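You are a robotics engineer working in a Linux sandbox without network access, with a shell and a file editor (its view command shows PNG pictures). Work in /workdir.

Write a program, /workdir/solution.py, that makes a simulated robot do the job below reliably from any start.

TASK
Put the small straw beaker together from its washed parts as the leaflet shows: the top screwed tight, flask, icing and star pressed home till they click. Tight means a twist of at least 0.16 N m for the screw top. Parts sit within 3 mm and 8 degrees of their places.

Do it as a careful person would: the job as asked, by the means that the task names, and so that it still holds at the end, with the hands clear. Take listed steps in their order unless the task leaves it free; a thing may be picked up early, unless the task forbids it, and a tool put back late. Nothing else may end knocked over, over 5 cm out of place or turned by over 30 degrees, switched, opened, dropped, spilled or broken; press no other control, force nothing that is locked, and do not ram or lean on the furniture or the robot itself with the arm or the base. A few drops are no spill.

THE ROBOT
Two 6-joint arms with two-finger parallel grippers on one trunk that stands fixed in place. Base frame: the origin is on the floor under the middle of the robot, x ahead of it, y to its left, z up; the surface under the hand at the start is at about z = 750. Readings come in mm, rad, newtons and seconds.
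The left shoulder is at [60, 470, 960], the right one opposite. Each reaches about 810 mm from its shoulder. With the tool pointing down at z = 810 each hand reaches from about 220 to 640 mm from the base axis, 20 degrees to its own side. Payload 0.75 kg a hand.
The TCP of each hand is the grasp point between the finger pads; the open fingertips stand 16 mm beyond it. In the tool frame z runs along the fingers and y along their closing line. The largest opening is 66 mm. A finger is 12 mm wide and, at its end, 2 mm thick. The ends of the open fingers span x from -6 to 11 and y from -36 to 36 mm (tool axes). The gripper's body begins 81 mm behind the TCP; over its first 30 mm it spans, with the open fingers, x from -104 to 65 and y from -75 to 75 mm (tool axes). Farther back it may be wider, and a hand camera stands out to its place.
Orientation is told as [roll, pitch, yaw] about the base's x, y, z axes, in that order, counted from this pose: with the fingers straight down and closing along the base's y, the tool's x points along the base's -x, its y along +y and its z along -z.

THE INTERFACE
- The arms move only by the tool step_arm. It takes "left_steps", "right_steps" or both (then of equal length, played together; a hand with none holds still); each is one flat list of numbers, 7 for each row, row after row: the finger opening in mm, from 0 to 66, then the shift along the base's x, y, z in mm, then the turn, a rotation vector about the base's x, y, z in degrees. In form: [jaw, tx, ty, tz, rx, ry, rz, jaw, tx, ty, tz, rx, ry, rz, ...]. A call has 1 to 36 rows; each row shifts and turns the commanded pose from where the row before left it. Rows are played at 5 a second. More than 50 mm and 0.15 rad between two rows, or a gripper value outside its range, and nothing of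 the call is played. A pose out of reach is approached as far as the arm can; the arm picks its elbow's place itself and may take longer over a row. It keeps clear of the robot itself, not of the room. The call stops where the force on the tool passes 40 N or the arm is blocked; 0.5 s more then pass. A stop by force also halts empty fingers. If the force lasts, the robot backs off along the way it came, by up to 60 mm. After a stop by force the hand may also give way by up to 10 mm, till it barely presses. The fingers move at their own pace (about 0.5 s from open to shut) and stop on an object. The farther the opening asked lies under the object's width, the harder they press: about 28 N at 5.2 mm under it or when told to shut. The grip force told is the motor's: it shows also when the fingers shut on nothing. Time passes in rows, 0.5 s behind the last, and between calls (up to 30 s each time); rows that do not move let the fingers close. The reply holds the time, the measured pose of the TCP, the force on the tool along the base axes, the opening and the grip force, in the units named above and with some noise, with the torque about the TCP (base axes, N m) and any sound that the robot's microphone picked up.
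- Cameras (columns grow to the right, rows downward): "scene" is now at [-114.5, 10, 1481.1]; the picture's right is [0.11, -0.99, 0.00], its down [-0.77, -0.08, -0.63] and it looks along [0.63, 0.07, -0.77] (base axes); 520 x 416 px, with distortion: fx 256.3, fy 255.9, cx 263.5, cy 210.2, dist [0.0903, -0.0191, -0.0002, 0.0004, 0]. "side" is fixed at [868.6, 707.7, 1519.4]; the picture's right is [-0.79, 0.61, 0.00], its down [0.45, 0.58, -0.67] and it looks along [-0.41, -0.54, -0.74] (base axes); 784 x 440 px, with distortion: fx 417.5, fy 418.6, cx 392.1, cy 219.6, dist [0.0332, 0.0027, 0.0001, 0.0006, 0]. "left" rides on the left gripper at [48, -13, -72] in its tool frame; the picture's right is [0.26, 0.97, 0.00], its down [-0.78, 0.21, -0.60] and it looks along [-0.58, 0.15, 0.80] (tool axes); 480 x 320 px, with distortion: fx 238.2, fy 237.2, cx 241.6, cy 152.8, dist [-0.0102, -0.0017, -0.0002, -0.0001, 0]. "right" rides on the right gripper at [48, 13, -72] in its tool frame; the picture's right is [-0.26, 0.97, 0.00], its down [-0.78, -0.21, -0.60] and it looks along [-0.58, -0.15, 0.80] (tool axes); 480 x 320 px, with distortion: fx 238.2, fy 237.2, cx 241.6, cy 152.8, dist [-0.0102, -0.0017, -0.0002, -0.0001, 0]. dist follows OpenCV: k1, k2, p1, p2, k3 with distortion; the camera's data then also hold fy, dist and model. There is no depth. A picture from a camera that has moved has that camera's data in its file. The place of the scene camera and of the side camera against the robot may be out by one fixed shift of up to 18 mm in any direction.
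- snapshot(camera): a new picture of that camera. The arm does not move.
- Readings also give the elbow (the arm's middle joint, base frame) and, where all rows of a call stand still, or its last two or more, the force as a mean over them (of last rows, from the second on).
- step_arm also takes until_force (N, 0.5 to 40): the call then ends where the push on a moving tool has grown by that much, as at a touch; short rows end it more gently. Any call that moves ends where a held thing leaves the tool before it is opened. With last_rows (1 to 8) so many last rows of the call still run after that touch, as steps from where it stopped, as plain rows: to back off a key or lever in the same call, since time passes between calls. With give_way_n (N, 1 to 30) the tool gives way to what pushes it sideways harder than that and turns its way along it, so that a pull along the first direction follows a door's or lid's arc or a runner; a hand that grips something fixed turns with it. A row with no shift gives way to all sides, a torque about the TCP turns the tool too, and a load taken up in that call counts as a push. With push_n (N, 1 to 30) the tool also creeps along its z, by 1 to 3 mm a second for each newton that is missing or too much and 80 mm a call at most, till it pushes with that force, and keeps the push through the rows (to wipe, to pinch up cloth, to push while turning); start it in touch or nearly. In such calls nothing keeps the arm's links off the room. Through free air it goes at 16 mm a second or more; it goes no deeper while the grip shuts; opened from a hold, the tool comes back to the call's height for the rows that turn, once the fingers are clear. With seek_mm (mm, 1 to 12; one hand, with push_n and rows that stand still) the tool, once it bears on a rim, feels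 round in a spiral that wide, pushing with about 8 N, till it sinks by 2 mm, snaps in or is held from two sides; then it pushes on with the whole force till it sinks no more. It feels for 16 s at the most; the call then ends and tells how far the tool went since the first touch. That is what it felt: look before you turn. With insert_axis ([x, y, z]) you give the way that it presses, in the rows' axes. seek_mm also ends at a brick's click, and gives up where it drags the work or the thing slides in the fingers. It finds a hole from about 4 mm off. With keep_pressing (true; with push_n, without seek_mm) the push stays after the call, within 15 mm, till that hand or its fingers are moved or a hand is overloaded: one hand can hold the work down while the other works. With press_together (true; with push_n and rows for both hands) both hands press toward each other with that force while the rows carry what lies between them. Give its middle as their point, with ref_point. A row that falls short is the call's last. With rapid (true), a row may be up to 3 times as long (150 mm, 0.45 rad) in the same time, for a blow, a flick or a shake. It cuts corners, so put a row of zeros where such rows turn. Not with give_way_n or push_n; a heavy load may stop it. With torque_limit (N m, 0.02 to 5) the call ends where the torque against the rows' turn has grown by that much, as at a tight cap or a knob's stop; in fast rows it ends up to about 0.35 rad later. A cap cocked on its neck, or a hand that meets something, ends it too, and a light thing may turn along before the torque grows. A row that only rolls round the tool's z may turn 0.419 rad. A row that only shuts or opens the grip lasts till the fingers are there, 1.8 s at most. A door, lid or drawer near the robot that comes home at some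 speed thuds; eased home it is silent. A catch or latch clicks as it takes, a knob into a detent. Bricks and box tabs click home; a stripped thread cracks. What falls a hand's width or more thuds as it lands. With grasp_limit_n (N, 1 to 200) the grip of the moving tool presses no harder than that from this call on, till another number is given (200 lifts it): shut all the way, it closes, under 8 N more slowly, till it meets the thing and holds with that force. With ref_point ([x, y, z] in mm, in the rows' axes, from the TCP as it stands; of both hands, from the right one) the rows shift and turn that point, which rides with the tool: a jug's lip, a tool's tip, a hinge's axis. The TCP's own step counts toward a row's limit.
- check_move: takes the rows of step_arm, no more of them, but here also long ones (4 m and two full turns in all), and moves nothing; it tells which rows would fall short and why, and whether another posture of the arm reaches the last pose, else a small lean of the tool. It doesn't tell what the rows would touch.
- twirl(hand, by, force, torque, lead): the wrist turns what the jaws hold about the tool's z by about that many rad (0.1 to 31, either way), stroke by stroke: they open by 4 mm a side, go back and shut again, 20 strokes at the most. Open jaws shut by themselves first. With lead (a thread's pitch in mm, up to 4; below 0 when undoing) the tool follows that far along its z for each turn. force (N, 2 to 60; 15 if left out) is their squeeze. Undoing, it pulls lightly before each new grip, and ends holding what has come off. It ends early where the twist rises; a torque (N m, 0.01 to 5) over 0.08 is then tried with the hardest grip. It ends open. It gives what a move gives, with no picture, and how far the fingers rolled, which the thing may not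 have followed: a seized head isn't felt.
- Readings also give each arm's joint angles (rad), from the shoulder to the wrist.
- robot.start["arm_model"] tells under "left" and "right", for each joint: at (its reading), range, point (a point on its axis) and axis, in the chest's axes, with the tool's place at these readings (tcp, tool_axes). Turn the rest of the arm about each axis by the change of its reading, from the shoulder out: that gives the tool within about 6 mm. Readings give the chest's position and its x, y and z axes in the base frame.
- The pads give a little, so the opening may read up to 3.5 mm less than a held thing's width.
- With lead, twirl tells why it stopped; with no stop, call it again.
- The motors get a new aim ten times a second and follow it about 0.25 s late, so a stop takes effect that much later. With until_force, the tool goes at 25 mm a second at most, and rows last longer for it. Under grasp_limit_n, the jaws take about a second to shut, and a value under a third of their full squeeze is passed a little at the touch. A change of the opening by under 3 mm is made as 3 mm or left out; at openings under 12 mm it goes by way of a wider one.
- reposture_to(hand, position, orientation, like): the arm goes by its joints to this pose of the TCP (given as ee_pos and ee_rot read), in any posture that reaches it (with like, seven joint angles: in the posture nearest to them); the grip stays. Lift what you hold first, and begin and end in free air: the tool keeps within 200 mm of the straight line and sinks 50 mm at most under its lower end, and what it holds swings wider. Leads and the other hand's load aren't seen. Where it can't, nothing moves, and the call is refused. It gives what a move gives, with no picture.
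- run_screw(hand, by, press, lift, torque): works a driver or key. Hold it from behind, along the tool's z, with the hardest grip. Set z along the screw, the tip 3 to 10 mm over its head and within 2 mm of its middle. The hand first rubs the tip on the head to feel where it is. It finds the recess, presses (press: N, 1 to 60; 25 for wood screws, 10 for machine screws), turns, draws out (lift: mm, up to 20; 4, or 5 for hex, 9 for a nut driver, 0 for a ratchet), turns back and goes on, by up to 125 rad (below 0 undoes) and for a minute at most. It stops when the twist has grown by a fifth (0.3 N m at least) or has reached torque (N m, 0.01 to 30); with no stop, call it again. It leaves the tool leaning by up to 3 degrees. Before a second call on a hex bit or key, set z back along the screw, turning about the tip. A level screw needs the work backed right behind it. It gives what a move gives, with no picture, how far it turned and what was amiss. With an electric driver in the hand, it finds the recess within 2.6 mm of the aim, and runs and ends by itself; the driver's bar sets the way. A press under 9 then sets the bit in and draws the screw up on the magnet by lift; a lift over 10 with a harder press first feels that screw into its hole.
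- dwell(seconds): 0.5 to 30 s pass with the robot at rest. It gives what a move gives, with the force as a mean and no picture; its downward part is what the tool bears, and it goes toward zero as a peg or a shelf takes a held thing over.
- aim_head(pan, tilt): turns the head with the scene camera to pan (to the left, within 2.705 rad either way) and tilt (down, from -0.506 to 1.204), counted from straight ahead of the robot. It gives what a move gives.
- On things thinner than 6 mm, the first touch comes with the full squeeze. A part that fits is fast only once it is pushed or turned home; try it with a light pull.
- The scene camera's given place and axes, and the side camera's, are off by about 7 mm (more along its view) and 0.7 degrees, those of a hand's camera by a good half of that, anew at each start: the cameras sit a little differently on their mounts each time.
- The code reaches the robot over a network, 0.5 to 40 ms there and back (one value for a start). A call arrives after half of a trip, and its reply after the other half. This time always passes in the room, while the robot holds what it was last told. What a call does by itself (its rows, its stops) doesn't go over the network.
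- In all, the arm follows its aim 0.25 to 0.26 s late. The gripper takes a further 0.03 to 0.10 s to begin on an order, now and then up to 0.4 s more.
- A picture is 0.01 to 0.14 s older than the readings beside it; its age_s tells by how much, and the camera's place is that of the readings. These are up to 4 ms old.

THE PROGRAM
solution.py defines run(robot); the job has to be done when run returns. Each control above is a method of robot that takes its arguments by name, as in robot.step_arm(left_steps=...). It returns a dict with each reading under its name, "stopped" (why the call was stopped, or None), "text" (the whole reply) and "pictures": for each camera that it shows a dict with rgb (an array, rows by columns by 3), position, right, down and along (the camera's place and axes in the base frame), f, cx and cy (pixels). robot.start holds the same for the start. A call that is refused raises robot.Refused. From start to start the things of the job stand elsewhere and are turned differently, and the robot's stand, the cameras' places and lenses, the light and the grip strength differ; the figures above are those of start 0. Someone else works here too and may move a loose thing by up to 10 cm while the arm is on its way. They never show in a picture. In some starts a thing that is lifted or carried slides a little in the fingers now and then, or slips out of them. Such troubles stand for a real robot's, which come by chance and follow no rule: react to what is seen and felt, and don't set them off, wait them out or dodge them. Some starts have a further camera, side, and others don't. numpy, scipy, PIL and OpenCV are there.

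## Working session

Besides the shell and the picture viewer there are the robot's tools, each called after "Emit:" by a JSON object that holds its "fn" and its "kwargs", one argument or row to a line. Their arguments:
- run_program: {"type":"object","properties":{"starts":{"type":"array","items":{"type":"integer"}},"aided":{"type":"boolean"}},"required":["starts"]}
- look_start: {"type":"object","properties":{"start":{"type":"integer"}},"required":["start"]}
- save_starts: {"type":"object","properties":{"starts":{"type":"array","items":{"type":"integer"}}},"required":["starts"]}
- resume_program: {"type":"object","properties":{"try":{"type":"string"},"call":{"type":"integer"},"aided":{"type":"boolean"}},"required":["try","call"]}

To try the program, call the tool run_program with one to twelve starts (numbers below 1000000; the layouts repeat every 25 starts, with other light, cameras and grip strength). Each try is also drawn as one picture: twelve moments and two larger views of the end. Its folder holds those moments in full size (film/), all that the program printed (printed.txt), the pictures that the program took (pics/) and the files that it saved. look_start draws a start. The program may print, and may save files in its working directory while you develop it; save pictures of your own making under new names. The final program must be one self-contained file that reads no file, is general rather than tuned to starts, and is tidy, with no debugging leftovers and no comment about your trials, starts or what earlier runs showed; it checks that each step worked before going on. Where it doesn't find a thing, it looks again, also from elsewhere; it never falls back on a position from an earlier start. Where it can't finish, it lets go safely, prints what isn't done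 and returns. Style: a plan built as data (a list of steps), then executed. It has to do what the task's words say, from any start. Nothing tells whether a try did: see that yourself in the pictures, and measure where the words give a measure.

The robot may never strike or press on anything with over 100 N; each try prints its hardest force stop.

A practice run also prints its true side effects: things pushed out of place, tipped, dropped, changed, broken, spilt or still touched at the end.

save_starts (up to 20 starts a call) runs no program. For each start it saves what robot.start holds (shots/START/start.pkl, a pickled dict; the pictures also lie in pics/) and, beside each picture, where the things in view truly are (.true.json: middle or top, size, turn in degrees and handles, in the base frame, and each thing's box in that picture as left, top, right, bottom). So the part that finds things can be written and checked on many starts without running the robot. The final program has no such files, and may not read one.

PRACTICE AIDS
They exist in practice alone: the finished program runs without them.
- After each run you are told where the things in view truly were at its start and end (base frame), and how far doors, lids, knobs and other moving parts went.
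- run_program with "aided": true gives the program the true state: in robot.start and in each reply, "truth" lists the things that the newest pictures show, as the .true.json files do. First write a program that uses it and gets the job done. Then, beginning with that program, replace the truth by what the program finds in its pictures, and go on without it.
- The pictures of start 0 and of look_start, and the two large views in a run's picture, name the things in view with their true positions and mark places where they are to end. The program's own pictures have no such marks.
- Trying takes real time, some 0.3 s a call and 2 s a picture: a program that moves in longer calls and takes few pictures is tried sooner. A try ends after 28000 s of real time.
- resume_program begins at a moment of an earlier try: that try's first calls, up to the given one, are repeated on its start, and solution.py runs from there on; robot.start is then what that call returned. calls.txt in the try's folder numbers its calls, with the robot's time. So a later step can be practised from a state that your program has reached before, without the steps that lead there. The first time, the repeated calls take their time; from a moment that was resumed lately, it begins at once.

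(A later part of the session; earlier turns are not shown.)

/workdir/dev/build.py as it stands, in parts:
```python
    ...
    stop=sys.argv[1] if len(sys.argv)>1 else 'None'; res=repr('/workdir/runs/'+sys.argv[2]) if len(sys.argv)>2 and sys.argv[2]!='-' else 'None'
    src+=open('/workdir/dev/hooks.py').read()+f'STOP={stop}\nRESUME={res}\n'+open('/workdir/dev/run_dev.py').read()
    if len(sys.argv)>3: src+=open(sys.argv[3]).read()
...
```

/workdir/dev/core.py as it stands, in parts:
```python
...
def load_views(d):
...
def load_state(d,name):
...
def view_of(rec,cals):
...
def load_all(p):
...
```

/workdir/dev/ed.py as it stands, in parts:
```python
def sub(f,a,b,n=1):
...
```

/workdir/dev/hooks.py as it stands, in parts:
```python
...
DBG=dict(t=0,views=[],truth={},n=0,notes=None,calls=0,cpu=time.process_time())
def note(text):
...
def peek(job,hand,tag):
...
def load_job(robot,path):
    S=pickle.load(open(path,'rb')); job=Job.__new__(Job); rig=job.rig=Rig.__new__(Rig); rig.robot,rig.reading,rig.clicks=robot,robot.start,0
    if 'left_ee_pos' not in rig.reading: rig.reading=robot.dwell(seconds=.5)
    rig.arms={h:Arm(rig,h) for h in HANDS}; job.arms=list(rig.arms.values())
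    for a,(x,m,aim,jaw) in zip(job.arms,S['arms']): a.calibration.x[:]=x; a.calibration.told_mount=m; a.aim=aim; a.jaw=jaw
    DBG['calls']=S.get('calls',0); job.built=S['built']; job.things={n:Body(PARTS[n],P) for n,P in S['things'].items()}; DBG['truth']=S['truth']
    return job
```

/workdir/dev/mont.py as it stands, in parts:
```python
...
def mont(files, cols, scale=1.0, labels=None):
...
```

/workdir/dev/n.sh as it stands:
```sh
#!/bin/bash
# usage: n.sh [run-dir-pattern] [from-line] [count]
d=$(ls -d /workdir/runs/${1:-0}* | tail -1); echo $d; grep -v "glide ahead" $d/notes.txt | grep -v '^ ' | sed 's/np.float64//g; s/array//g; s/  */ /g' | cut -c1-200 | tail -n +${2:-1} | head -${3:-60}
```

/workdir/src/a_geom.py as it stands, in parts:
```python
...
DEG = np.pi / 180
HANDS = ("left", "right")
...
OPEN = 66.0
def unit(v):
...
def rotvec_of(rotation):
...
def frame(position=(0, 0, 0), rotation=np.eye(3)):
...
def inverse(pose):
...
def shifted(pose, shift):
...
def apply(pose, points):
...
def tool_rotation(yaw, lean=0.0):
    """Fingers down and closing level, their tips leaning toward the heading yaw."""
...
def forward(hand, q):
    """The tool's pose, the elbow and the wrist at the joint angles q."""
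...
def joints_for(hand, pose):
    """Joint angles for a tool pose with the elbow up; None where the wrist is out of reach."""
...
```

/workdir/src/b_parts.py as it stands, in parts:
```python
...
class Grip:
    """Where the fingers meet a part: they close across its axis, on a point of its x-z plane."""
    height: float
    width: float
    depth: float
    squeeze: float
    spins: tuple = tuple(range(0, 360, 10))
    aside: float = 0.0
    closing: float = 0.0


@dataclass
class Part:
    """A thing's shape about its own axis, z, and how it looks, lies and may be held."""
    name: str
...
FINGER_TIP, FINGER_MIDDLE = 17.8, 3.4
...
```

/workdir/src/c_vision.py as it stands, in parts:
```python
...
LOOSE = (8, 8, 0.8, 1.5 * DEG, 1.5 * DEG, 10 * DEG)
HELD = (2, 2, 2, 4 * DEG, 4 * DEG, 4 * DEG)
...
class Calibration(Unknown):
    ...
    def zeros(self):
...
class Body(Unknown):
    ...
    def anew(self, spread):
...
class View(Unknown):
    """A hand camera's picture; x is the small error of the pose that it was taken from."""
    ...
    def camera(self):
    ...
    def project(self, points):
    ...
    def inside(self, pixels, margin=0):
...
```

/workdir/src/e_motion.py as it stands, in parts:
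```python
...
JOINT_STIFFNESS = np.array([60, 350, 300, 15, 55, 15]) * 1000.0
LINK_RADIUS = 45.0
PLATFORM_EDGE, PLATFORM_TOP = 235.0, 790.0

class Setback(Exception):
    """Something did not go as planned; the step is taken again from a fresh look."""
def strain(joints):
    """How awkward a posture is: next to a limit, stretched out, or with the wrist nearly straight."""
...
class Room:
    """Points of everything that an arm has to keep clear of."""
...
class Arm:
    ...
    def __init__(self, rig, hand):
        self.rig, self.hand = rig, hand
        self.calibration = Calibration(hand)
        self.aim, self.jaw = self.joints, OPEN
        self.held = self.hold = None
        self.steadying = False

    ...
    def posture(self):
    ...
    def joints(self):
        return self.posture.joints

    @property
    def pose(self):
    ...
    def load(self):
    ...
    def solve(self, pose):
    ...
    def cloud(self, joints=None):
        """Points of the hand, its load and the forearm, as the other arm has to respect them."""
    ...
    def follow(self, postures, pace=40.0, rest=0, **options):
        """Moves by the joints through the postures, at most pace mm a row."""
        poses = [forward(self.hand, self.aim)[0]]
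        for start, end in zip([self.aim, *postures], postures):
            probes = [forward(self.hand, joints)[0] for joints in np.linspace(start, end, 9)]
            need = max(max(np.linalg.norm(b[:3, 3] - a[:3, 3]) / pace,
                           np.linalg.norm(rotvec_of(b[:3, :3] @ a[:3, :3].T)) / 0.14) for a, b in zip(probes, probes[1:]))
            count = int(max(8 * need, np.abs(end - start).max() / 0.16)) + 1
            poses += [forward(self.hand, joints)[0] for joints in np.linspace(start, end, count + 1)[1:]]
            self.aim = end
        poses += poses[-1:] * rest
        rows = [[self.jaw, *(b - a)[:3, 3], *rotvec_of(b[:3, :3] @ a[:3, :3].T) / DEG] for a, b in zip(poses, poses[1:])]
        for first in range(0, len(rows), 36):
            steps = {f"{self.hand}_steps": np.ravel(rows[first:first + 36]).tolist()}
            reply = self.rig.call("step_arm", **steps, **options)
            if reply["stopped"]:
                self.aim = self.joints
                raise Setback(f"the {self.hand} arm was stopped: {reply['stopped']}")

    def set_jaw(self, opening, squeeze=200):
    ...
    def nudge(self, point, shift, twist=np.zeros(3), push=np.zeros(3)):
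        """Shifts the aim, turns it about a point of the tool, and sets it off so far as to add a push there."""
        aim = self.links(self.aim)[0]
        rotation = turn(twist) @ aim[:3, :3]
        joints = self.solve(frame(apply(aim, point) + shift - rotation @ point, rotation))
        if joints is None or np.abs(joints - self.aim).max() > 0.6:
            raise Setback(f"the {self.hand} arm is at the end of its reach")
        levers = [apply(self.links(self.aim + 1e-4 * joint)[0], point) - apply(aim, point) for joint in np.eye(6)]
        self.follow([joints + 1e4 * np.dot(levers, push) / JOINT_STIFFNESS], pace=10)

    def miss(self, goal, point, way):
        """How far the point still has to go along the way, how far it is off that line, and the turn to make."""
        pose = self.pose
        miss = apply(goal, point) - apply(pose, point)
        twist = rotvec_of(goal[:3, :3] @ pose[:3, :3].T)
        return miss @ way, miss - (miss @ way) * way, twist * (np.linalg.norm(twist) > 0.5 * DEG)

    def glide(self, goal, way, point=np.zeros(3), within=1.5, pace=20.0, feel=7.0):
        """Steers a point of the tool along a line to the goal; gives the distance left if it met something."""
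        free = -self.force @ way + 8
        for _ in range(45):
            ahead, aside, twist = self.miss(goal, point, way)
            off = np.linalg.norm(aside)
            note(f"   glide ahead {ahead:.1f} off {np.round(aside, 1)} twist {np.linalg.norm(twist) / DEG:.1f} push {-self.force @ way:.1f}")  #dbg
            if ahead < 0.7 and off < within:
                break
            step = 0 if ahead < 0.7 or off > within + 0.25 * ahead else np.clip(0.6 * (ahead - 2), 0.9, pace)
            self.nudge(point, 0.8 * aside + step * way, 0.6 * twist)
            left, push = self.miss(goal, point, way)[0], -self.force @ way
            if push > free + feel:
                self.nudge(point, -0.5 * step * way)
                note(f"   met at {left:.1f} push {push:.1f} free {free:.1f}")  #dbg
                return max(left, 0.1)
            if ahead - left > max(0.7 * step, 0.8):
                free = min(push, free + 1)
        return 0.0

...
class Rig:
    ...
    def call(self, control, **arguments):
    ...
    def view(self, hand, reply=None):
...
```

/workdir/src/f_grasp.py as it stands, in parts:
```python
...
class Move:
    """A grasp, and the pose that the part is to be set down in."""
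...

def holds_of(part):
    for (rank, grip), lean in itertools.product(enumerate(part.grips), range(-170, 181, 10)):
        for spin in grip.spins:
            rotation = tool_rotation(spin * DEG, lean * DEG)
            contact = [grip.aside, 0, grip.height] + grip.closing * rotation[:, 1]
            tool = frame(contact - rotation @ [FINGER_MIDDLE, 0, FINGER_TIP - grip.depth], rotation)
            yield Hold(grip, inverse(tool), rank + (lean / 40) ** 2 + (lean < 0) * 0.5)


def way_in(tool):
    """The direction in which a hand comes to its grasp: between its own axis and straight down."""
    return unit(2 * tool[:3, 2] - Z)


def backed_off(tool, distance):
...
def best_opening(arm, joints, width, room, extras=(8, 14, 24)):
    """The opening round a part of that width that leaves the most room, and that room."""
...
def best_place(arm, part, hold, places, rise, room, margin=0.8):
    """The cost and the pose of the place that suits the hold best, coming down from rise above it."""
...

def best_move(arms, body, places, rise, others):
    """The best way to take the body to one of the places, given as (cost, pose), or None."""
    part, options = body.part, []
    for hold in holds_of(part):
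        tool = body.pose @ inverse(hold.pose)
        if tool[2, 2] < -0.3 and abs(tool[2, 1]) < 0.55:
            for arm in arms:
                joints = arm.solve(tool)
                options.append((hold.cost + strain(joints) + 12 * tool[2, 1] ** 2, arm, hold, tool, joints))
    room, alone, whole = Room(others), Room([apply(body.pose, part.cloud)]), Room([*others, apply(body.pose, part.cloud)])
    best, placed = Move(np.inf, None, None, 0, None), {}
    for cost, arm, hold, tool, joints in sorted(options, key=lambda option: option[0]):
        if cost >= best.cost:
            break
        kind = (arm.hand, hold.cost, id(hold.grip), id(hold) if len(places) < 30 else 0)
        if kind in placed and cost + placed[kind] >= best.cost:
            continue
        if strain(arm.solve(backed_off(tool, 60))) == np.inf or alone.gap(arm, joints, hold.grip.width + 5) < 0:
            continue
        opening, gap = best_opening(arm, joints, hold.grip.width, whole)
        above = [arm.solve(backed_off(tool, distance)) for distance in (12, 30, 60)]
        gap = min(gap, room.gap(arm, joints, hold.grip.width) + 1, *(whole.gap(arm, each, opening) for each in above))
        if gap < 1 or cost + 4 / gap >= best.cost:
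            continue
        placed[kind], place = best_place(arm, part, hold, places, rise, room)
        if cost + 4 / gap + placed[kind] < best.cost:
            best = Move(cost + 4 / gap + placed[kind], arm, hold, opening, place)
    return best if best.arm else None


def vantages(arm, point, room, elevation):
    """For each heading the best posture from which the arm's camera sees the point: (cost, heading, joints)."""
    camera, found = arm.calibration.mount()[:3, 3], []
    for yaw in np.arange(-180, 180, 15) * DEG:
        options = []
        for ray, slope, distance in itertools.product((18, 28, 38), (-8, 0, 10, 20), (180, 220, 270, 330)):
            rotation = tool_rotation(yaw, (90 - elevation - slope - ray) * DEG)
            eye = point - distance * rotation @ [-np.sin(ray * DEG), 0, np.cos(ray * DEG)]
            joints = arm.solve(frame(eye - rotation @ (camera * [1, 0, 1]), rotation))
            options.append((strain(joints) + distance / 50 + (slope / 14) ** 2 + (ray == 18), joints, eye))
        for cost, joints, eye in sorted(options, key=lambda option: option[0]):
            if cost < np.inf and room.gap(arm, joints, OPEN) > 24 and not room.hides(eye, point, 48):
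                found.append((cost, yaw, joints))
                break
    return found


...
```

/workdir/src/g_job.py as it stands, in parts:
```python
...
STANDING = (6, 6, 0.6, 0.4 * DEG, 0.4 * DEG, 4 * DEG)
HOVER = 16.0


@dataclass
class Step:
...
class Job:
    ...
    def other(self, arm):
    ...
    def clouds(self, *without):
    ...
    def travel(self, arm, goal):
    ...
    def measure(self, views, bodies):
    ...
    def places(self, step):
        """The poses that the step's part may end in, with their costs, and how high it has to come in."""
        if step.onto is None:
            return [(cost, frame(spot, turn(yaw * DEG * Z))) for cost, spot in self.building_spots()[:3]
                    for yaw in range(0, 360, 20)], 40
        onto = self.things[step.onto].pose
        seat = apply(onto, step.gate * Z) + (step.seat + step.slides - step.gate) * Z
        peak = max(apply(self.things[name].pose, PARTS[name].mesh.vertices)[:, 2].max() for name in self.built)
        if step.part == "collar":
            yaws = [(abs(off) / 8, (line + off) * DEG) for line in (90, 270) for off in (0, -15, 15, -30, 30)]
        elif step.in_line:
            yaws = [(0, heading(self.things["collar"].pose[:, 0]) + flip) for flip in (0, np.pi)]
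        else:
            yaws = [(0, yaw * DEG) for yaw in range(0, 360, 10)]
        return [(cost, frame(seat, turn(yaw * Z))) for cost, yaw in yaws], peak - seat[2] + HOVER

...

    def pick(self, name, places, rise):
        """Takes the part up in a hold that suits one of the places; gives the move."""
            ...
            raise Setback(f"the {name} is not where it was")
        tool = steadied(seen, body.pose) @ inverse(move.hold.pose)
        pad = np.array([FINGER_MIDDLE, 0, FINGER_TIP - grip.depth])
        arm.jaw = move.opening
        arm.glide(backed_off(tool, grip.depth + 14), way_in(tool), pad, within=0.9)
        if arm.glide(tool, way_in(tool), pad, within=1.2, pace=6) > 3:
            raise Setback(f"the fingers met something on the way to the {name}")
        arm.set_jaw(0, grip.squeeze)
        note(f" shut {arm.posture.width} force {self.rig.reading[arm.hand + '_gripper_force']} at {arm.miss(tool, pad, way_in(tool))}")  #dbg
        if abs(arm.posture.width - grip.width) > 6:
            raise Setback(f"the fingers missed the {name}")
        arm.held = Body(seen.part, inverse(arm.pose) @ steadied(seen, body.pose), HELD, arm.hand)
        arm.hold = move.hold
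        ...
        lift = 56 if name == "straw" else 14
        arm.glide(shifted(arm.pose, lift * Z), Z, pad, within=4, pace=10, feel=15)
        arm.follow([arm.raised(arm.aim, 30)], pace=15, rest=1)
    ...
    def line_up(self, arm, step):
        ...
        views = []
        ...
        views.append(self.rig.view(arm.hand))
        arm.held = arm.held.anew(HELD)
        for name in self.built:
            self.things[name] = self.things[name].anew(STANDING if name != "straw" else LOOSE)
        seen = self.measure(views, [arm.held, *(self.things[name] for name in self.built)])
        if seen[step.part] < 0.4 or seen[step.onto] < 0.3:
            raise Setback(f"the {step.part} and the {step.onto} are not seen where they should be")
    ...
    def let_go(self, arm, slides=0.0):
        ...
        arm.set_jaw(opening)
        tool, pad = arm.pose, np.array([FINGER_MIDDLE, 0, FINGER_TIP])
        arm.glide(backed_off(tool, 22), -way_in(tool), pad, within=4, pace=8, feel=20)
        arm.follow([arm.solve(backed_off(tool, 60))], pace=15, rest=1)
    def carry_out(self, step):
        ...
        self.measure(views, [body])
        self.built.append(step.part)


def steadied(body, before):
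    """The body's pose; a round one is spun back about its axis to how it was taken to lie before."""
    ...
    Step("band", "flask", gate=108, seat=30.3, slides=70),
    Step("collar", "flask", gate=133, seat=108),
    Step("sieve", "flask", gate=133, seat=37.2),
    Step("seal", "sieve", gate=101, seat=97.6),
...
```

View /workdir/view/a.png

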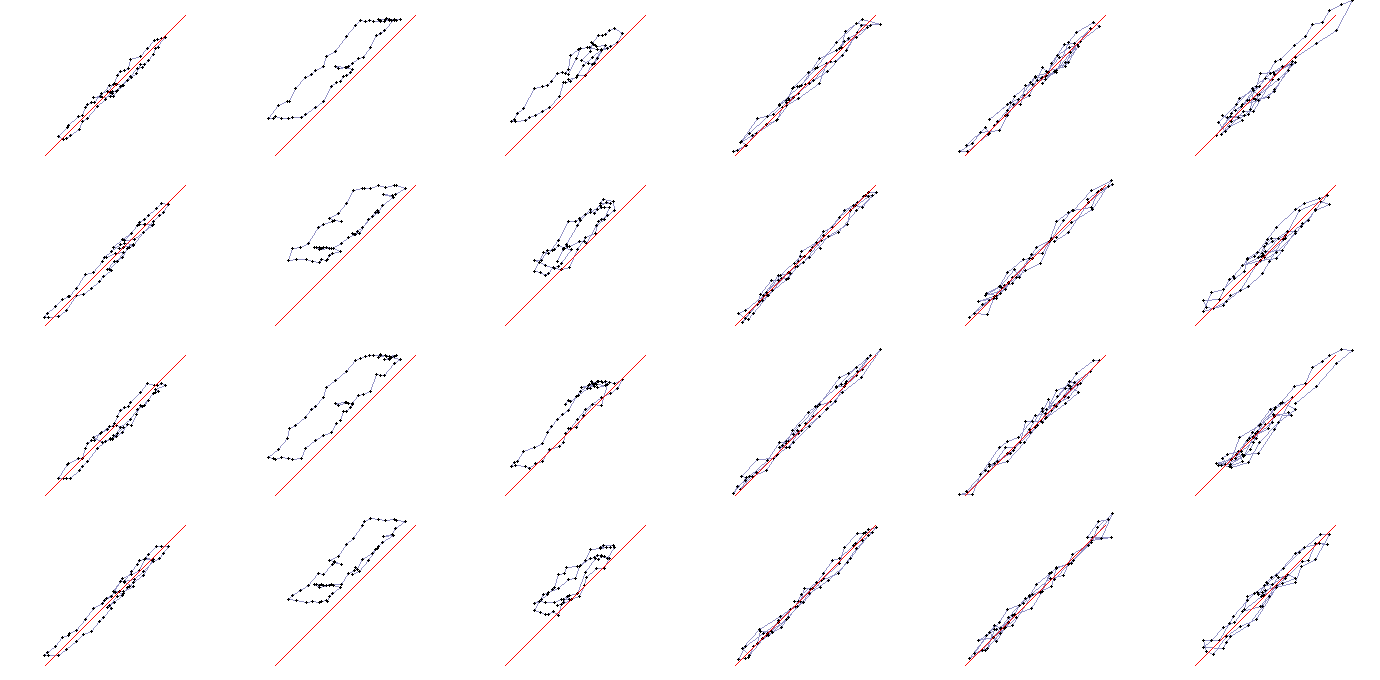

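```bash
cd /workdir; cat > dev/t2.py <<'E'
from core import *
np.set_printoptions(precision=1)
L=load_all(f'runs/018_start0/joints.pkl'); h='left'
A=[l for l in L if l[0]==h][:34]; aim=np.array([l[2] for l in A]); q=np.array([joints_for(h,l[3]) for l in A]); qr=np.array([l[4] for l in A])
for k in range(1,len(A)):
    print(' | '.join('%4.1f %4.1f %5.1f'%((aim[k,j]-aim[k-1,j])*1e3,(q[k,j]-q[k-1,j])*1e3,(aim[k,j]-q[k,j])*1e3) for j in (0,1,2,4)),'|',((q[k]-qr[k])*1e3)[:3],A[k][5])
E
python dev/t2.py
```

```text
 2.2  3.6   5.3 |  2.6  3.4  -6.5 |  5.5  1.3  -4.4 |  7.8  8.1   3.9 | [ 0.1 -1.5 -0.3] [ 0.4 -0.1  0. ]
 4.1  3.6   5.8 |  1.7  0.6  -5.4 |  4.7  7.5  -7.2 |  9.4  5.9   7.4 | [-0.3 -0.9  0.2] [ 1.2 -0.3  1. ]
-4.6  0.6   0.7 |  2.6  1.9  -4.8 |  6.0  5.3  -6.5 |  8.1 13.9   1.6 | [ 0.3 -0.   0.5] [-0.4  0.5  1.4]
-2.1  0.1  -1.6 |  1.5  2.2  -5.5 |  6.1  5.8  -6.1 | 12.5 10.3   3.8 | [0.4 0.2 0.3] [-0.7  1.3  1.1]
-2.3 -0.8  -3.0 | -4.8  1.5 -11.8 |  5.8  1.6  -1.9 | -3.8  2.9  -2.9 | [-0.4 -0.3  0.9] [-1.   0.   0.9]
-6.0 -7.0  -2.0 | -6.3  0.6 -18.7 |  5.0  2.8   0.2 | -11.2 -6.8  -7.4 | [-0.4  0.3 -0.2] [ 0.1 -1.4  0. ]
-5.1 -1.1  -6.1 |  2.1 -1.4 -15.2 |  3.4  6.3  -2.7 | -5.1 -6.9  -5.6 | [-1.5 -1.1  3.1] [ 0.4 -1.7  0.9]
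 6.2  0.3  -0.1 |  4.8  0.6 -11.1 | -5.9  3.2 -11.8 | -8.5 -20.3   6.1 | [ 0.8 -0.5  2.3] [ 0.7 -1.5 -0.1]
 5.2  0.5   4.6 |  1.8  0.8 -10.0 | -3.3 -1.8 -13.2 | -10.0 -3.7  -0.1 | [ 1.3  0.2 -1.6] [0.3 0.5 0.4]
 1.7  1.7   4.5 |  2.2  1.6  -9.4 | -2.7 -2.4 -13.5 | -5.8 -4.1  -1.8 | [-1.  -0.2  0.1] [-1.1  1.4 -0.2]
 5.1  5.1   4.6 |  4.0  3.7  -9.1 | -1.5 -0.6 -14.4 | -4.6 -0.8  -5.6 | [ 1.1  0.5 -0.5] [-1.6  2.1 -0.9]
 6.8  6.3   5.0 |  3.4  0.7  -6.3 | -2.8 -0.4 -16.8 | -3.5 -12.4   3.3 | [ 0.4 -0.8  1.1] [-1.   1.4  0.7]
 4.8  5.6   4.2 |  5.2  6.5  -7.7 | -4.1 -4.8 -16.2 | -6.7  1.1  -4.6 | [ 0.9  0.7 -0.7] [-1.5  2.6 -0.6]
 3.3  1.0   6.5 |  4.0  8.0 -11.7 | -1.1 -5.3 -11.9 | -13.7 -11.1  -7.1 | [-0.1 -0.3 -1. ] [-2.3  3.  -0.1]
 7.0  8.6   5.0 |  2.6  1.2 -10.3 | -6.1 -6.6 -11.5 | 11.7  9.8  -5.3 | [-0.5 -0.1 -0.6] [-1.4  2.8 -0.3]
 1.8  4.0   2.8 |  2.3  2.1 -10.1 |  4.4 -1.6  -5.5 | 11.5  5.8   0.4 | [ 0.5  0.  -0.1] [-0.9  2.1  0.2]
 1.5  0.3   3.9 |  6.8  7.5 -10.9 |  4.2 -0.3  -0.9 |  8.4 10.6  -1.8 | [ 0.7  0.6 -0.5] [ 0.3 -0.4  1.2]
-1.9 -0.2   2.2 |  4.1  0.1  -6.9 |  1.9  3.4  -2.5 |  5.3  0.3   3.2 | [ 0.6  0.7 -0.1] [ 1.2 -0.5  2. ]
 6.7  6.8   2.1 | -5.8 -0.7 -12.0 |  5.0  9.1  -6.5 | 13.3 11.4   5.0 | [ 0.3 -0.   2. ] [ 1.1 -0.9  0.1]
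-2.7 -0.6  -0.0 | -1.6  0.5 -14.1 | -5.4 -0.8 -11.2 |  9.3 10.8   3.5 | [-0.2  0.5  1.2] [-0.7  0.5 -0.1]
-2.3 -0.3  -2.0 | -3.5 -1.3 -16.3 | -3.8  2.8 -17.8 | -5.8 -4.4   2.1 | [ 0.4 -0.8  4. ] [ 0.  -0.3 -0.7]
-1.8 -0.7  -3.1 |  3.3  0.9 -13.9 |  3.0 -2.6 -12.2 | -7.0 -3.3  -1.6 | [-0.2  0.1  1.5] [-0.8  0.4 -0.2]
-4.8 -5.2  -2.7 |  4.7 -0.3  -8.9 | -1.2  1.0 -14.4 | -11.4 -13.0  -0.0 | [ 0.6 -0.2  2.5] [-0.1  0.5  1.1]
-4.9 -5.4  -2.1 | -6.7  1.3 -16.9 | -3.1 -2.3 -15.2 |  2.8  1.2   1.5 | [0.1 1.1 0.2] [ 0.   1.  -0.2]
-6.8 -1.9  -7.0 | -3.7 -1.6 -19.1 | -6.0 -0.6 -20.7 |  6.6  3.5   4.7 | [ 1.2 -0.4  0.6] [-0.6  1.1 -0.9]
-1.4 -5.9  -2.5 | -1.3  0.8 -21.2 | -2.3 -6.7 -16.2 | 13.8 17.0   1.4 | [ 1.3  0.3 -0.1] [-1.5  0.8 -0.5]
-2.6 -1.5  -3.6 |  4.5  0.0 -16.7 | -5.8 -10.4 -11.7 | -5.4 -2.0  -2.0 | [-0.2  0.4 -0.4] [-0.3 -0.5 -0.3]
-2.2 -0.5  -5.3 |  2.5 -1.0 -13.3 | -4.0  1.3 -17.0 | -7.7 -5.5  -4.2 | [ 0.3 -0.6  0.9] [-0.9  1.7 -0.4]
-2.0 -3.0  -4.4 |  3.9 -0.0  -9.4 | -3.3 -0.5 -19.7 | -8.0 -13.7   1.5 | [ 1.3 -0.6  2.3] [-0.7  1.8  0.1]
-2.0 -5.2  -1.1 | -3.7  0.2 -13.2 | -3.6 -5.5 -17.8 | -6.6 -0.3  -4.8 | [-0.9 -0.4  1.8] [-1.1  2.2  0. ]
-5.1 -5.7  -0.6 | -6.0 -0.4 -18.8 | -3.1 -2.5 -18.5 | -11.7 -15.2  -1.3 | [-0.6 -0.8  1.3] [-0.6  0.3 -1. ]
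-3.9 -0.9  -3.6 | -4.8 -0.3 -23.4 | -3.3 -0.9 -20.9 | -6.9 -10.5   2.4 | [-0.4 -1.1  2.4] [ 0.4 -0.6 -1.4]
-4.9 -6.5  -2.0 | -2.7  0.7 -26.8 | -5.3 -1.6 -24.5 | -5.9 -10.0   6.5 | [-0.9 -0.4  0.8] [ 1.8 -0.8 -0.8]
```

```bash
cd /workdir; cat > dev/t2.py <<'E'
from core import *
def play(aim,w,p0):
    p=p0; out=[aim[0]-p]
    for k in range(1,len(aim)): p=np.clip(p+aim[k]-aim[k-1],-w/2,w/2); out.append(aim[k]-p)
    return np.array(out)
for d in ('018_start0','018_start18'):
    L=load_all(f'runs/{d}/joints.pkl')
    for h in HANDS:
        A=[l for l in L if l[0]==h][:60]; aim=np.array([l[2] for l in A]); q=np.array([joints_for(h,l[3]) for l in A]); W=[];pred=[];S=[]
        for j in range(6):
            best=min(((q[5:,j]-play(aim[:,j],w,p)[5:]).std(),w,p) for w in np.arange(.001,.04,.001) for p in (-w/2,0,w/2))
            m=play(aim[:,j],*best[1:]); S.append((q[:,j]-m).mean()); pred.append(m+S[-1]); W.append(best[1])
        pred=np.array(pred).T; P=[forward(h,x)[0] for x in pred]; r=np.array([[*(l[3]-p)[:3,3],*(rotvec_of(l[3][:3,:3]@p[:3,:3].T)*1e3)] for l,p in zip(A,P)])[5:]
        print(d,h,'w',np.array(W)*1e3,'sag',np.array(S)*1e3,'\n   jres',(q-pred)[5:].std(0)*1e3,'cart',r.std(0),'autocorr',np.array([np.corrcoef(r[1:,k],r[:-1,k])[0,1] for k in range(6)]))
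E
python dev/t2.py
```

```text
018_start0 left w [ 8. 22. 13.  7.  3. 10.] sag [-0.84 18.03 10.38  0.78  0.36 -0.68] 
   jres [1.52 1.76 3.25 2.73 3.58 3.54] cart [0.62 0.74 0.78 3.13 2.54 2.67] autocorr [ 0.12  0.52  0.45  0.2  -0.07  0.02]
018_start0 right w [10. 27. 14.  5.  4. 11.] sag [-0.3  19.28 11.64 -1.25 -0.32 -0.11] 
   jres [1.37 1.62 3.38 2.11 3.3  2.95] cart [0.77 0.62 1.06 2.22 3.54 2.26] autocorr [ 0.48  0.41  0.48  0.03  0.26 -0.14]
018_start18 left w [10. 23. 18.  5.  4.  9.] sag [-1.62 20.02  7.92  0.94  0.5  -1.82] 
   jres [1.62 2.19 3.69 2.81 3.41 3.45] cart [0.6  0.92 0.99 3.06 2.92 2.62] autocorr [0.26 0.52 0.52 0.09 0.22 0.2 ]
018_start18 right w [ 9. 23. 15.  5.  2. 11.] sag [-0.24 19.87 10.08 -0.85  0.22 -0.29] 
   jres [1.77 1.42 3.35 2.36 3.95 2.91] cart [0.76 0.88 0.99 2.49 3.77 2.9 ] autocorr [ 0.11  0.59  0.61 -0.11  0.05  0.08]
```

```bash
cd /workdir; cat > dev/t3.py <<'E'
from core import *
import json
# platform's front edge: a line along y at (x,z); score by edge contrast in several views
S,cals=load_state('017_start0','sieve'); L=load_views('017_start0'); V=[view_of(r,cals) for r in L]
st=pickle.load(open('shots/0/start.pkl','rb'))
for c in ('scene','side'):
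    P=st['pictures'][c]; v=View('left',P,V[0].postures,cals); v.camera=lambda v=v:v.told; V.append(v)
ys=np.arange(-400,400,10.); xs=np.arange(180,300,2.); zs=np.arange(740,860,2.); tot=np.zeros((len(xs),len(zs)))
for v in V:
    g=np.log(v.rgb.mean(2)+10); g=cv2.GaussianBlur(g,(0,0),1); G=np.hypot(cv2.Sobel(g,cv2.CV_32F,1,0),cv2.Sobel(g,cv2.CV_32F,0,1)); G=np.minimum(G,.8)
    pts=np.stack(np.broadcast_arrays(xs[:,None,None],ys[None,None],zs[None,:,None]),-1); c=apply(inverse(v.camera()),pts); px=v.project(c); ok=v.inside(px,2)&(c[...,2]>20)
    px=np.clip(px,0,[v.width-1,v.height-1]).round().astype(int); tot+=((G[px[...,1],px[...,0]]-G.mean())*ok).sum(2)
for k in np.argsort(-tot.ravel())[:8]: i,j=np.unravel_index(k,tot.shape); print(xs[i],zs[j],tot[i,j].round())
cv2.imwrite('view/a.png',cv2.resize(cv2.imread('start0/pics/000_side.png'),None,fx=1.2,fy=1.2))
E
python dev/t3.py
```

```text
204.0 792.0 178.0
212.0 782.0 170.0
214.0 780.0 170.0
204.0 794.0 168.0
206.0 790.0 163.0
216.0 778.0 162.0
208.0 788.0 161.0
206.0 792.0 161.0
```

View /workdir/view/a.png

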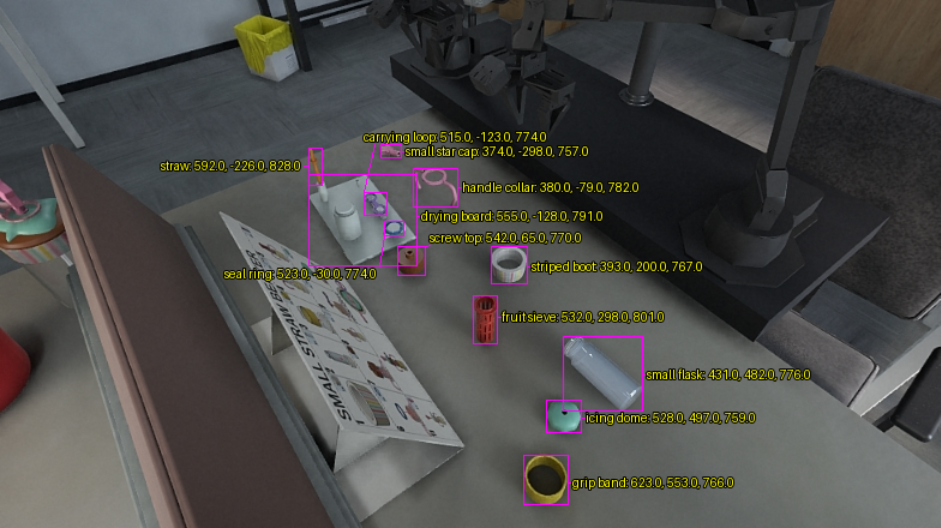

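```bash
cd /workdir; cat > dev/t3.py <<'E'
from core import *
S,cals=load_state('012_start0','flask'); L=load_views('012_start0'); V=[view_of(L[k],cals) for k in (19,20)]
S,cals=load_state('017_start0','sieve'); L=load_views('017_start0'); V+=[view_of(L[k],cals) for k in (18,19)]
st=pickle.load(open('shots/0/start.pkl','rb'))
for c in ('scene','side'):
    P=st['pictures'][c]; v=View('left',P,V[0].postures,cals); v.camera=lambda v=v:v.told; V.append(v)
ims=[]
for v in V:
    im=(255*np.clip(v.rgb/255,0,1)**.6).astype(np.uint8)[:,:,::-1].copy()
    for (x,z),col in (((200,800),(0,255,0)),((200,750),(0,255,255)),((180,830),(0,0,255))):
        pts=np.array([(x,y,z) for y in range(-600,600,12)],float); c=apply(inverse(v.camera()),pts); px=v.project(c[c[:,2]>20])
        for p in px: cv2.circle(im,tuple(p.round().astype(int)),1,col,-1)
    ims.append(im[:320,-520:] if v.width>600 else im[-320:])
from mont import mont
cv2.imwrite('view/a.png',mont(ims,3))
E
python dev/t3.py
```

```text
(no output)
```

View /workdir/view/a.png

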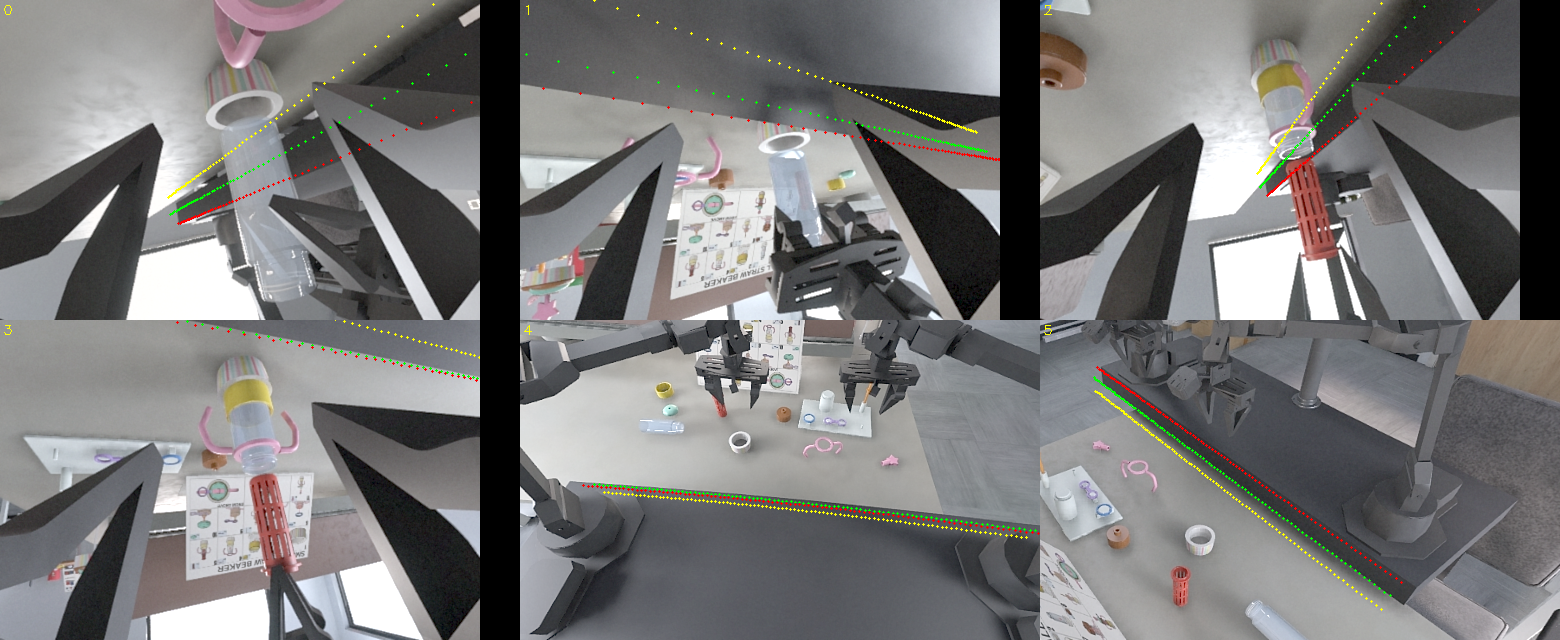

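```bash
cd /workdir; cat > dev/e1.py <<'E'
from ed import sub
sub('src/e_motion.py','PLATFORM_EDGE, PLATFORM_TOP = 235.0, 790.0','PLATFORM_EDGE, PLATFORM_TOP = 186.0, 837.0')
sub('src/e_motion.py','LINK_RADIUS = 45.0','JOINT_PLAY = np.array([7, 20, 12, 4, 2, 8]) / 1000.0\nLINK_RADIUS = 45.0')
sub('src/e_motion.py','        self.aim, self.jaw = self.joints, OPEN\n','        self.aim, self.slack, self.jaw = self.joints, np.zeros(6), OPEN\n')
sub('src/e_motion.py','            self.aim = end\n','            self.aim, self.slack = end, np.clip(self.slack + end - start, -JOINT_PLAY / 2, JOINT_PLAY / 2)\n')
sub('src/e_motion.py','''        self.follow([joints + 1e4 * np.dot(levers, push) / JOINT_STIFFNESS], pace=10)''','''        change = joints - self.aim + 1e4 * np.dot(levers, push) / JOINT_STIFFNESS
        play = (np.sign(change) * JOINT_PLAY / 2 - self.slack) * np.minimum(np.abs(change) / 0.002, 1)
        self.follow([self.aim + change + play], pace=20)''')
sub('src/e_motion.py','''        """Shifts the aim, turns it about a point of the tool, and sets it off so far as to add a push there."""''','''        """Shifts the aim, turns it about a point of the tool and adds a push there, taking up the joints' play."""''')
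sub('src/e_motion.py','''        return self.posture.joints

''','''        posture = self.posture
        exact = joints_for(self.hand, posture.pose)
        return exact if exact is not None and np.abs(exact - posture.joints).max() < 0.03 else posture.joints

''')
sub('src/e_motion.py','self.nudge(point, 0.8 * aside + step * way, 0.6 * twist)','self.nudge(point, 0.7 * aside + step * way, 0.5 * twist)')
sub('src/e_motion.py','np.clip(0.6 * (ahead - 2), 0.9, pace)','np.clip(0.7 * (ahead - 1), 1.0, pace)')
sub('src/e_motion.py','twist * (np.linalg.norm(twist) > 0.5 * DEG)','twist * (np.linalg.norm(twist) > 0.7 * DEG)')
sub('src/g_job.py','for line in (90, 270) for off','for line in (0, 180) for off')
sub('src/g_job.py','seat=108),','seat=109.5),')
sub('src/g_job.py','gate=133, seat=37.2','gate=134, seat=38.8')
sub('src/g_job.py','''        self.built.append(step.part)
''','''        if step.finish == "screw":
            self.screw(step)
        self.built.append(step.part)

    def screw(self, step):
        """One hand steadies the flask while the other, upright over the top, twirls it tight."""
        top, flask = self.things[step.part], self.things["flask"]
        options = []
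        for turner in self.arms:
            tools = [frame(apply(top.pose, TWIRL_HEIGHT * Z), tool_rotation(yaw * DEG)) for yaw in range(0, 360, 10)]
            tool = min(tools, key=lambda tool: strain(turner.solve(tool)))
            if strain(turner.solve(shifted(tool, 50 * Z))) < np.inf:
                sweep = [turner.cloud(turner.solve(tool) + roll * np.eye(6)[5]) for roll in np.linspace(-3, 3, 9)]
                move = best_grasp([self.other(turner)], flask, STEADYING, [*self.clouds("flask"), *sweep])
                if move:
                    options.append((move.cost + strain(turner.solve(tool)), turner, tool, move))
        if not options:
            raise Setback("the hands cannot get at the top and the flask together")
        _, turner, tool, move = min(options, key=lambda option: option[0])
        holder = move.arm
        note(f"screw {turner.hand} holder cost {move.cost:.1f} z {(flask.pose @ inverse(move.hold.pose))[:3, 2].round(2)} open {move.opening}")  #dbg
        turner.jaw = holder.jaw = OPEN
        self.travel(holder, holder.solve(backed_off(flask.pose @ inverse(move.hold.pose), 70)))
        holder.steadying = True
        self.travel(turner, turner.solve(shifted(tool, 50 * Z)))
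        self.look_at_beaker([self.rig.view(arm.hand) for arm in self.arms], step.part)
        self.close_on(holder, steadied(self.things["flask"], flask.pose) @ inverse(move.hold.pose), move)
        self.look_at_beaker([self.rig.view(arm.hand) for arm in self.arms], step.part)
        tool = frame(apply(self.things[step.part].pose, TWIRL_HEIGHT * Z), tool[:3, :3])
        turner.glide(shifted(tool, 20 * Z), -Z, within=0.8)
        turner.glide(tool, -Z, within=0.8, pace=6)
        for _ in range(4):
            reply = self.rig.call("twirl", hand=turner.hand, by=6.0, force=20, torque=0.3, lead=3)
            note(f"twirled {reply['stopped']} w {turner.posture.width} {turner.miss(tool, np.zeros(3), -Z)} F {turner.force} {holder.force}")  #dbg
            peek(self, turner.hand, 'tw'); note(str(DBG['truth']['top']) + str(DBG['truth']['flask']))  #dbg
            if reply["stopped"] or "twist" in reply["text"]:
                break
        turner.aim = turner.joints
        turner.set_jaw(OPEN)
        self.back_away(turner)
        holder.set_jaw(OPEN)
        holder.steadying = False
        self.back_away(holder)
''')
sub('src/g_job.py','''        tool, pad = arm.pose, np.array([FINGER_MIDDLE, 0, FINGER_TIP])
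''','''        self.back_away(arm)

    def back_away(self, arm):
        tool, pad = arm.pose, np.array([FINGER_MIDDLE, 0, FINGER_TIP])
''')
sub('src/g_job.py','''        tool = steadied(seen, body.pose) @ inverse(move.hold.pose)
        pad = np.array([FINGER_MIDDLE, 0, FINGER_TIP - grip.depth])
        arm.jaw = move.opening
        arm.glide(backed_off(tool, grip.depth + 14), way_in(tool), pad, within=0.9)
        if arm.glide(tool, way_in(tool), pad, within=1.2, pace=6) > 3:
            raise Setback(f"the fingers met something on the way to the {name}")
        arm.set_jaw(0, grip.squeeze)
        note(f" shut {arm.posture.width} force {self.rig.reading[arm.hand + '_gripper_force']} at {arm.miss(tool, pad, way_in(tool))}")  #dbg
        if abs(arm.posture.width - grip.width) > 6:
            raise Setback(f"the fingers missed the {name}")
''','''        self.close_on(arm, steadied(seen, body.pose) @ inverse(move.hold.pose), move)
''')
sub('src/g_job.py','''Z, pad, within=4, pace=10, feel=15)''','''Z, grip.pad, within=4, pace=10, feel=15)''')
sub('src/g_job.py','''    def pick(self, name''','''    def close_on(self, arm, tool, move):
        """Goes the last stretch to a grasp and shuts the fingers."""
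        grip, way = move.hold.grip, way_in(tool)
        arm.jaw = move.opening
        arm.glide(backed_off(tool, grip.depth + 14), way, grip.pad, within=0.9)
        if arm.glide(tool, way, grip.pad, within=1.2, pace=6) > 3:
            raise Setback("the fingers met something on their way")
        arm.set_jaw(0, grip.squeeze)
        note(f" shut {arm.posture.width} force {self.rig.reading[arm.hand + '_gripper_force']} at {arm.miss(tool, grip.pad, way)[:2]}")  #dbg
        if abs(arm.posture.width - grip.width) > 6:
            raise Setback("the fingers missed")

    def look_at_beaker(self, views, *more):
        """Measures the beaker's parts anew, with whatever the hands hold."""
        names = [*self.built, *more]
        for name in names:
            self.things[name] = self.things[name].anew(STANDING if name != "straw" else LOOSE)
        for arm in self.arms:
            arm.held = arm.held and arm.held.anew(HELD)
        return self.measure(views, [*(arm.held for arm in self.arms if arm.held), *(self.things[name] for name in names)])

    def pick(self, name''')
sub('src/g_job.py','''        arm.held = arm.held.anew(HELD)
        for name in self.built:
            self.things[name] = self.things[name].anew(STANDING if name != "straw" else LOOSE)
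        seen = self.measure(views, [arm.held, *(self.things[name] for name in self.built)])
''','''        seen = self.look_at_beaker(views)
''')
sub('src/g_job.py','HOVER = 16.0\n','HOVER = 16.0\nTWIRL_HEIGHT = 28.0\nSTEADYING = [Grip(height, 52, 12, 40) for height in (88, 94)]\n')
sub('src/b_parts.py','''    closing: float = 0.0
''','''    closing: float = 0.0

    @property
    def pad(self):
        return np.array([FINGER_MIDDLE, 0, FINGER_TIP - self.depth])
''')
s=open('/workdir/src/f_grasp.py').read()
a=s.index('def best_move('); b=s.index('def vantages')
s=s[:a]+'''def best_grasp(arms, body, grips, others, placing=lambda arm, hold: (0, None)):
    """The best way to take hold of the body, counting in what placing it will cost; None if there is none."""
    options = []
    for hold in holds_of(grips):
        tool = body.pose @ inverse(hold.pose)
        if tool[2, 2] < -0.1 and abs(tool[2, 1]) < 0.55:
            for arm in arms:
                joints = arm.solve(tool)
                options.append((hold.cost + strain(joints) + 12 * tool[2, 1] ** 2, arm, hold, tool, joints))
    own = apply(body.pose, body.part.cloud)
    room, alone, whole = Room(others), Room([own]), Room([*others, own])
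    best, placed = Move(np.inf, None, None, 0, None), {}
    for cost, arm, hold, tool, joints in sorted(options, key=lambda option: option[0]):
        if cost >= best.cost:
            break
        kind = (arm.hand, hold.cost, id(hold.grip), id(hold) if body.part.symmetry else 0)
        if kind in placed and cost + placed[kind] >= best.cost:
            continue
        if strain(arm.solve(backed_off(tool, 60))) == np.inf or alone.gap(arm, joints, hold.grip.width + 5) < 0:
            continue
        opening, gap = best_opening(arm, joints, hold.grip.width, whole)
        above = [arm.solve(backed_off(tool, distance)) for distance in (12, 30, 60)]
        gap = min(gap, room.gap(arm, joints, hold.grip.width) + 1, *(whole.gap(arm, each, opening) for each in above))
        if gap < 1 or cost + 4 / gap >= best.cost:
            continue
        placed[kind], place = placing(arm, hold)
        if cost + 4 / gap + placed[kind] < best.cost:
            best = Move(cost + 4 / gap + placed[kind], arm, hold, opening, place)
    return best if best.arm else None


def best_move(arms, body, places, rise, others):
    """The best way to take the body to one of the places, given as (cost, pose), or None."""
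    room = Room(others)
    return best_grasp(arms, body, body.part.grips, others,
                      lambda arm, hold: best_place(arm, body.part, hold, places, rise, room))


'''+s[b:]
s=s.replace('def holds_of(part):','def holds_of(grips):').replace('enumerate(part.grips)','enumerate(grips)').replace('rotation @ [FINGER_MIDDLE, 0, FINGER_TIP - grip.depth]','rotation @ grip.pad')
s=s.replace('''between its own axis and straight down."""
    return unit(2 * tool[:3, 2] - Z)''','''along its own axis, but steeper if that leans little."""
    return unit(tool[:3, 2] * [1, 1, 1.6])''')
open('/workdir/src/f_grasp.py','w').write(s)
sub('dev/hooks.py',"a.aim=aim; a.jaw=jaw","a.aim=aim; a.jaw=jaw; a.slack=np.zeros(6)")
E
python dev/e1.py; python dev/build.py 8 017_start0/state_collar.pkl
```

```text
1460 lines
resume at call 205
```

Emit:
{"fn": "resume_program", "kwargs": {
  "try": "017_start0",
  "call": 205,
  "aided": true
}}

```text
start 0: the program ran to its end; ended at 406 s after 165 calls; force stops 0; side effects: sip seal is still touched; picture: runs/019_start0/film.png
truly, at the start (base frame, mm): striped boot middle [393.0, 200.0, 767.0], turned -32.0 degrees; grip band middle [623.0, 553.0, 766.0], turned 165.0 degrees; handle collar middle [380.0, -79.0, 782.0], turned 105.0 degrees; fruit sieve middle [532.0, 298.0, 801.0], turned 67.0 degrees; seal ring middle [523.0, -30.0, 774.0], turned -95.0 degrees; straw middle [592.0, -226.0, 828.0], turned -95.0 degrees; carrying loop middle [515.0, -123.0, 774.0], turned -95.0 degrees; small flask middle [431.0, 482.0, 776.0], turned -87.0 degrees; screw top middle [542.0, 65.0, 770.0], turned 173.0 degrees; icing dome middle [528.0, 497.0, 759.0], turned -134.0 degrees; small star cap middle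 [374.0, -298.0, 757.0], turned 24.0 degrees; drying board middle [555.0, -128.0, 791.0], turned -95.0 degrees
truly, at the end (base frame, mm): striped boot middle [301.0, 51.0, 767.0], turned -40.0 degrees; grip band middle [301.0, 51.0, 801.0], turned 74.0 degrees; handle collar middle [302.0, 51.0, 837.0], turned -1.0 degrees; fruit sieve middle [301.0, 51.0, 845.0], turned 29.0 degrees; seal ring middle [525.0, -27.0, 779.0], turned -101.0 degrees; straw middle [592.0, -226.0, 828.0], turned -95.0 degrees; carrying loop middle [515.0, -123.0, 774.0], turned -95.0 degrees; small flask middle [301.0, 51.0, 822.0], turned -171.0 degrees; screw top middle [542.0, 65.0, 770.0], turned 173.0 degrees; icing dome middle [528.0, 497.0, 759.0], turned -134.0 degrees; small star cap middle [374.0, -298.0, 757.0], turned 24.0 degrees; drying board middle [555.0, -128.0, 791.0], turned -95.0 degrees; leaflet middle [774.0, 226.0, 883.0], turned -92.0 degrees
on.py", line 832, in nudge
    self.follow([self.aim + change + play], pace=20)
    ~~~~~~~~~~~^^^^^^^^^^^^^^^^^^^^^^^^^^^^^^^^^^^^^
  File "solution.py", line 816, in follow
    raise Setback(f"the {self.hand} arm was stopped: {reply['stopped']}")
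<run_path>.Setback: the right arm was stopped: stopped in row 1 (right hand): the held thing left the tool; the commanded pose is now the measured one
```

```bash
cd /workdir; dev/n.sh 0 1 200 | grep -v " m0.* \(boot\|band\|collar\) at" | cut -c1-170
```

```text
/workdir/runs/019_start0
0 == collar call 205 cpu 0
0 pick collar right cost 1.5 open 66.0 tool z [-0.12 0.12 -0.99] q [ 48. 40. 77. 7. 62. -89.]
255 shut 54.7 force 13.2 at ((0.019023485209699993), ([ 0.46606329, 0.00863595, -0.03220835]))
274 m005 0.86 flask at [298.9 50.8 754.8] tilt 0.3 d [-0.8 -1.2 0.2] [ 0.1 0. -0.3] sq 0.00 true-est [ 2.4 -0.7 0.7] tilt 0
298 met at 1.3 push 9.1 free 2.6
298 collar attempt 0: 0.1 of 23.5 left; [-0.6 -0.9 0. ]
298 truth band [301.0, 51.0, 801.0] 0° [785.0, 817.0]; collar [302.0, 51.0, 837.0] 0° [803.0, 870.0]
304 == sieve call 277 cpu 4
304 pick sieve left cost 0.7 open 65 tool z [ 0.17 -0.06 -0.98] q [20. 29. 88. 1. 51. -2.]
311 m009 0.87 sieve at [530.7 300.5 749.9] tilt 0.4 d [ 0.6 0.6 -0.3] [ 0.2 -0.1 0.5] sq 0.00 true-est [ 1.6 -2.3 0.6] tilt 0
321 shut 40.1 force 10.6 at ((0.13452377964030093), ([-2.09946959, 0.24544581, -0.2316735 ]))
326 m010 0.89 sieve at [532.8 298.5 794.5] tilt 0.8 d [-1.9 -0.2 -0.5] [ 1.1 -0.7 0.2] sq 0.00 true-est [ 2.4 -2.2 -1. ] tilt 1
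348 m013 0.88 sieve at [297.8 50.3 905.7] tilt 0.2 d [-0.1 0. -0.5] [-0.1 -0.3 -0.3] sq 0.00 true-est [ 3. -1.5 1.8] tilt 1
348 m013 0.84 flask at [299.2 51.2 754.6] tilt 0.4 d [ 0.3 0.7 -0.2] [-0.3 0. 0.1] sq -0.00 true-est [ 2.1 -0.5 0.9] tilt 0
372 met at 1.8 push 8.2 free 2.0
372 sieve attempt 0: 1.1 of 95.2 left; [ 0.4 -0.4 0. ]
372 truth collar [302.0, 51.0, 837.0] 0° [803.0, 871.0]; sieve [301.0, 51.0, 847.0] 0° [796.0, 898.0]
380 m016 0.54 sieve at [298.1 53. 792.9] tilt 0.5 d [ 0.2 0.6 -1.5] [0.5 0.4 0.8] sq -0.00 true-est [ 2.6 -1.8 1.6] tilt 0
380 == seal call 352 cpu 8
380 pick seal right cost 2.1 open 65 tool z [ 0.42 0.28 -0.87] q [ 47. 52. 66. -15. 33. 23.]
391 m017 0.93 seal at [522.4 -28.6 772.1] tilt 0.4 d [ 0.3 -0. 0.3] [ 0.2 -0.3 -0.2] sq 0.00 true-est [ 0.6 -1.4 -0.5] tilt 0
403 shut 40.0 force 8.0 at ((-1.2288282804804496), ([ 0.13439657, -0.1697381 , 0.00649186]))
406 >> stopped in row 1 (right hand): the held thing left the tool; the commanded pose is now the measured one
406 Traceback (most recent call last):
<run_path>.Setback: the right arm was stopped: stopped in row 1 (right hand): the held thing left the tool; the commanded pose is now the measured one
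```

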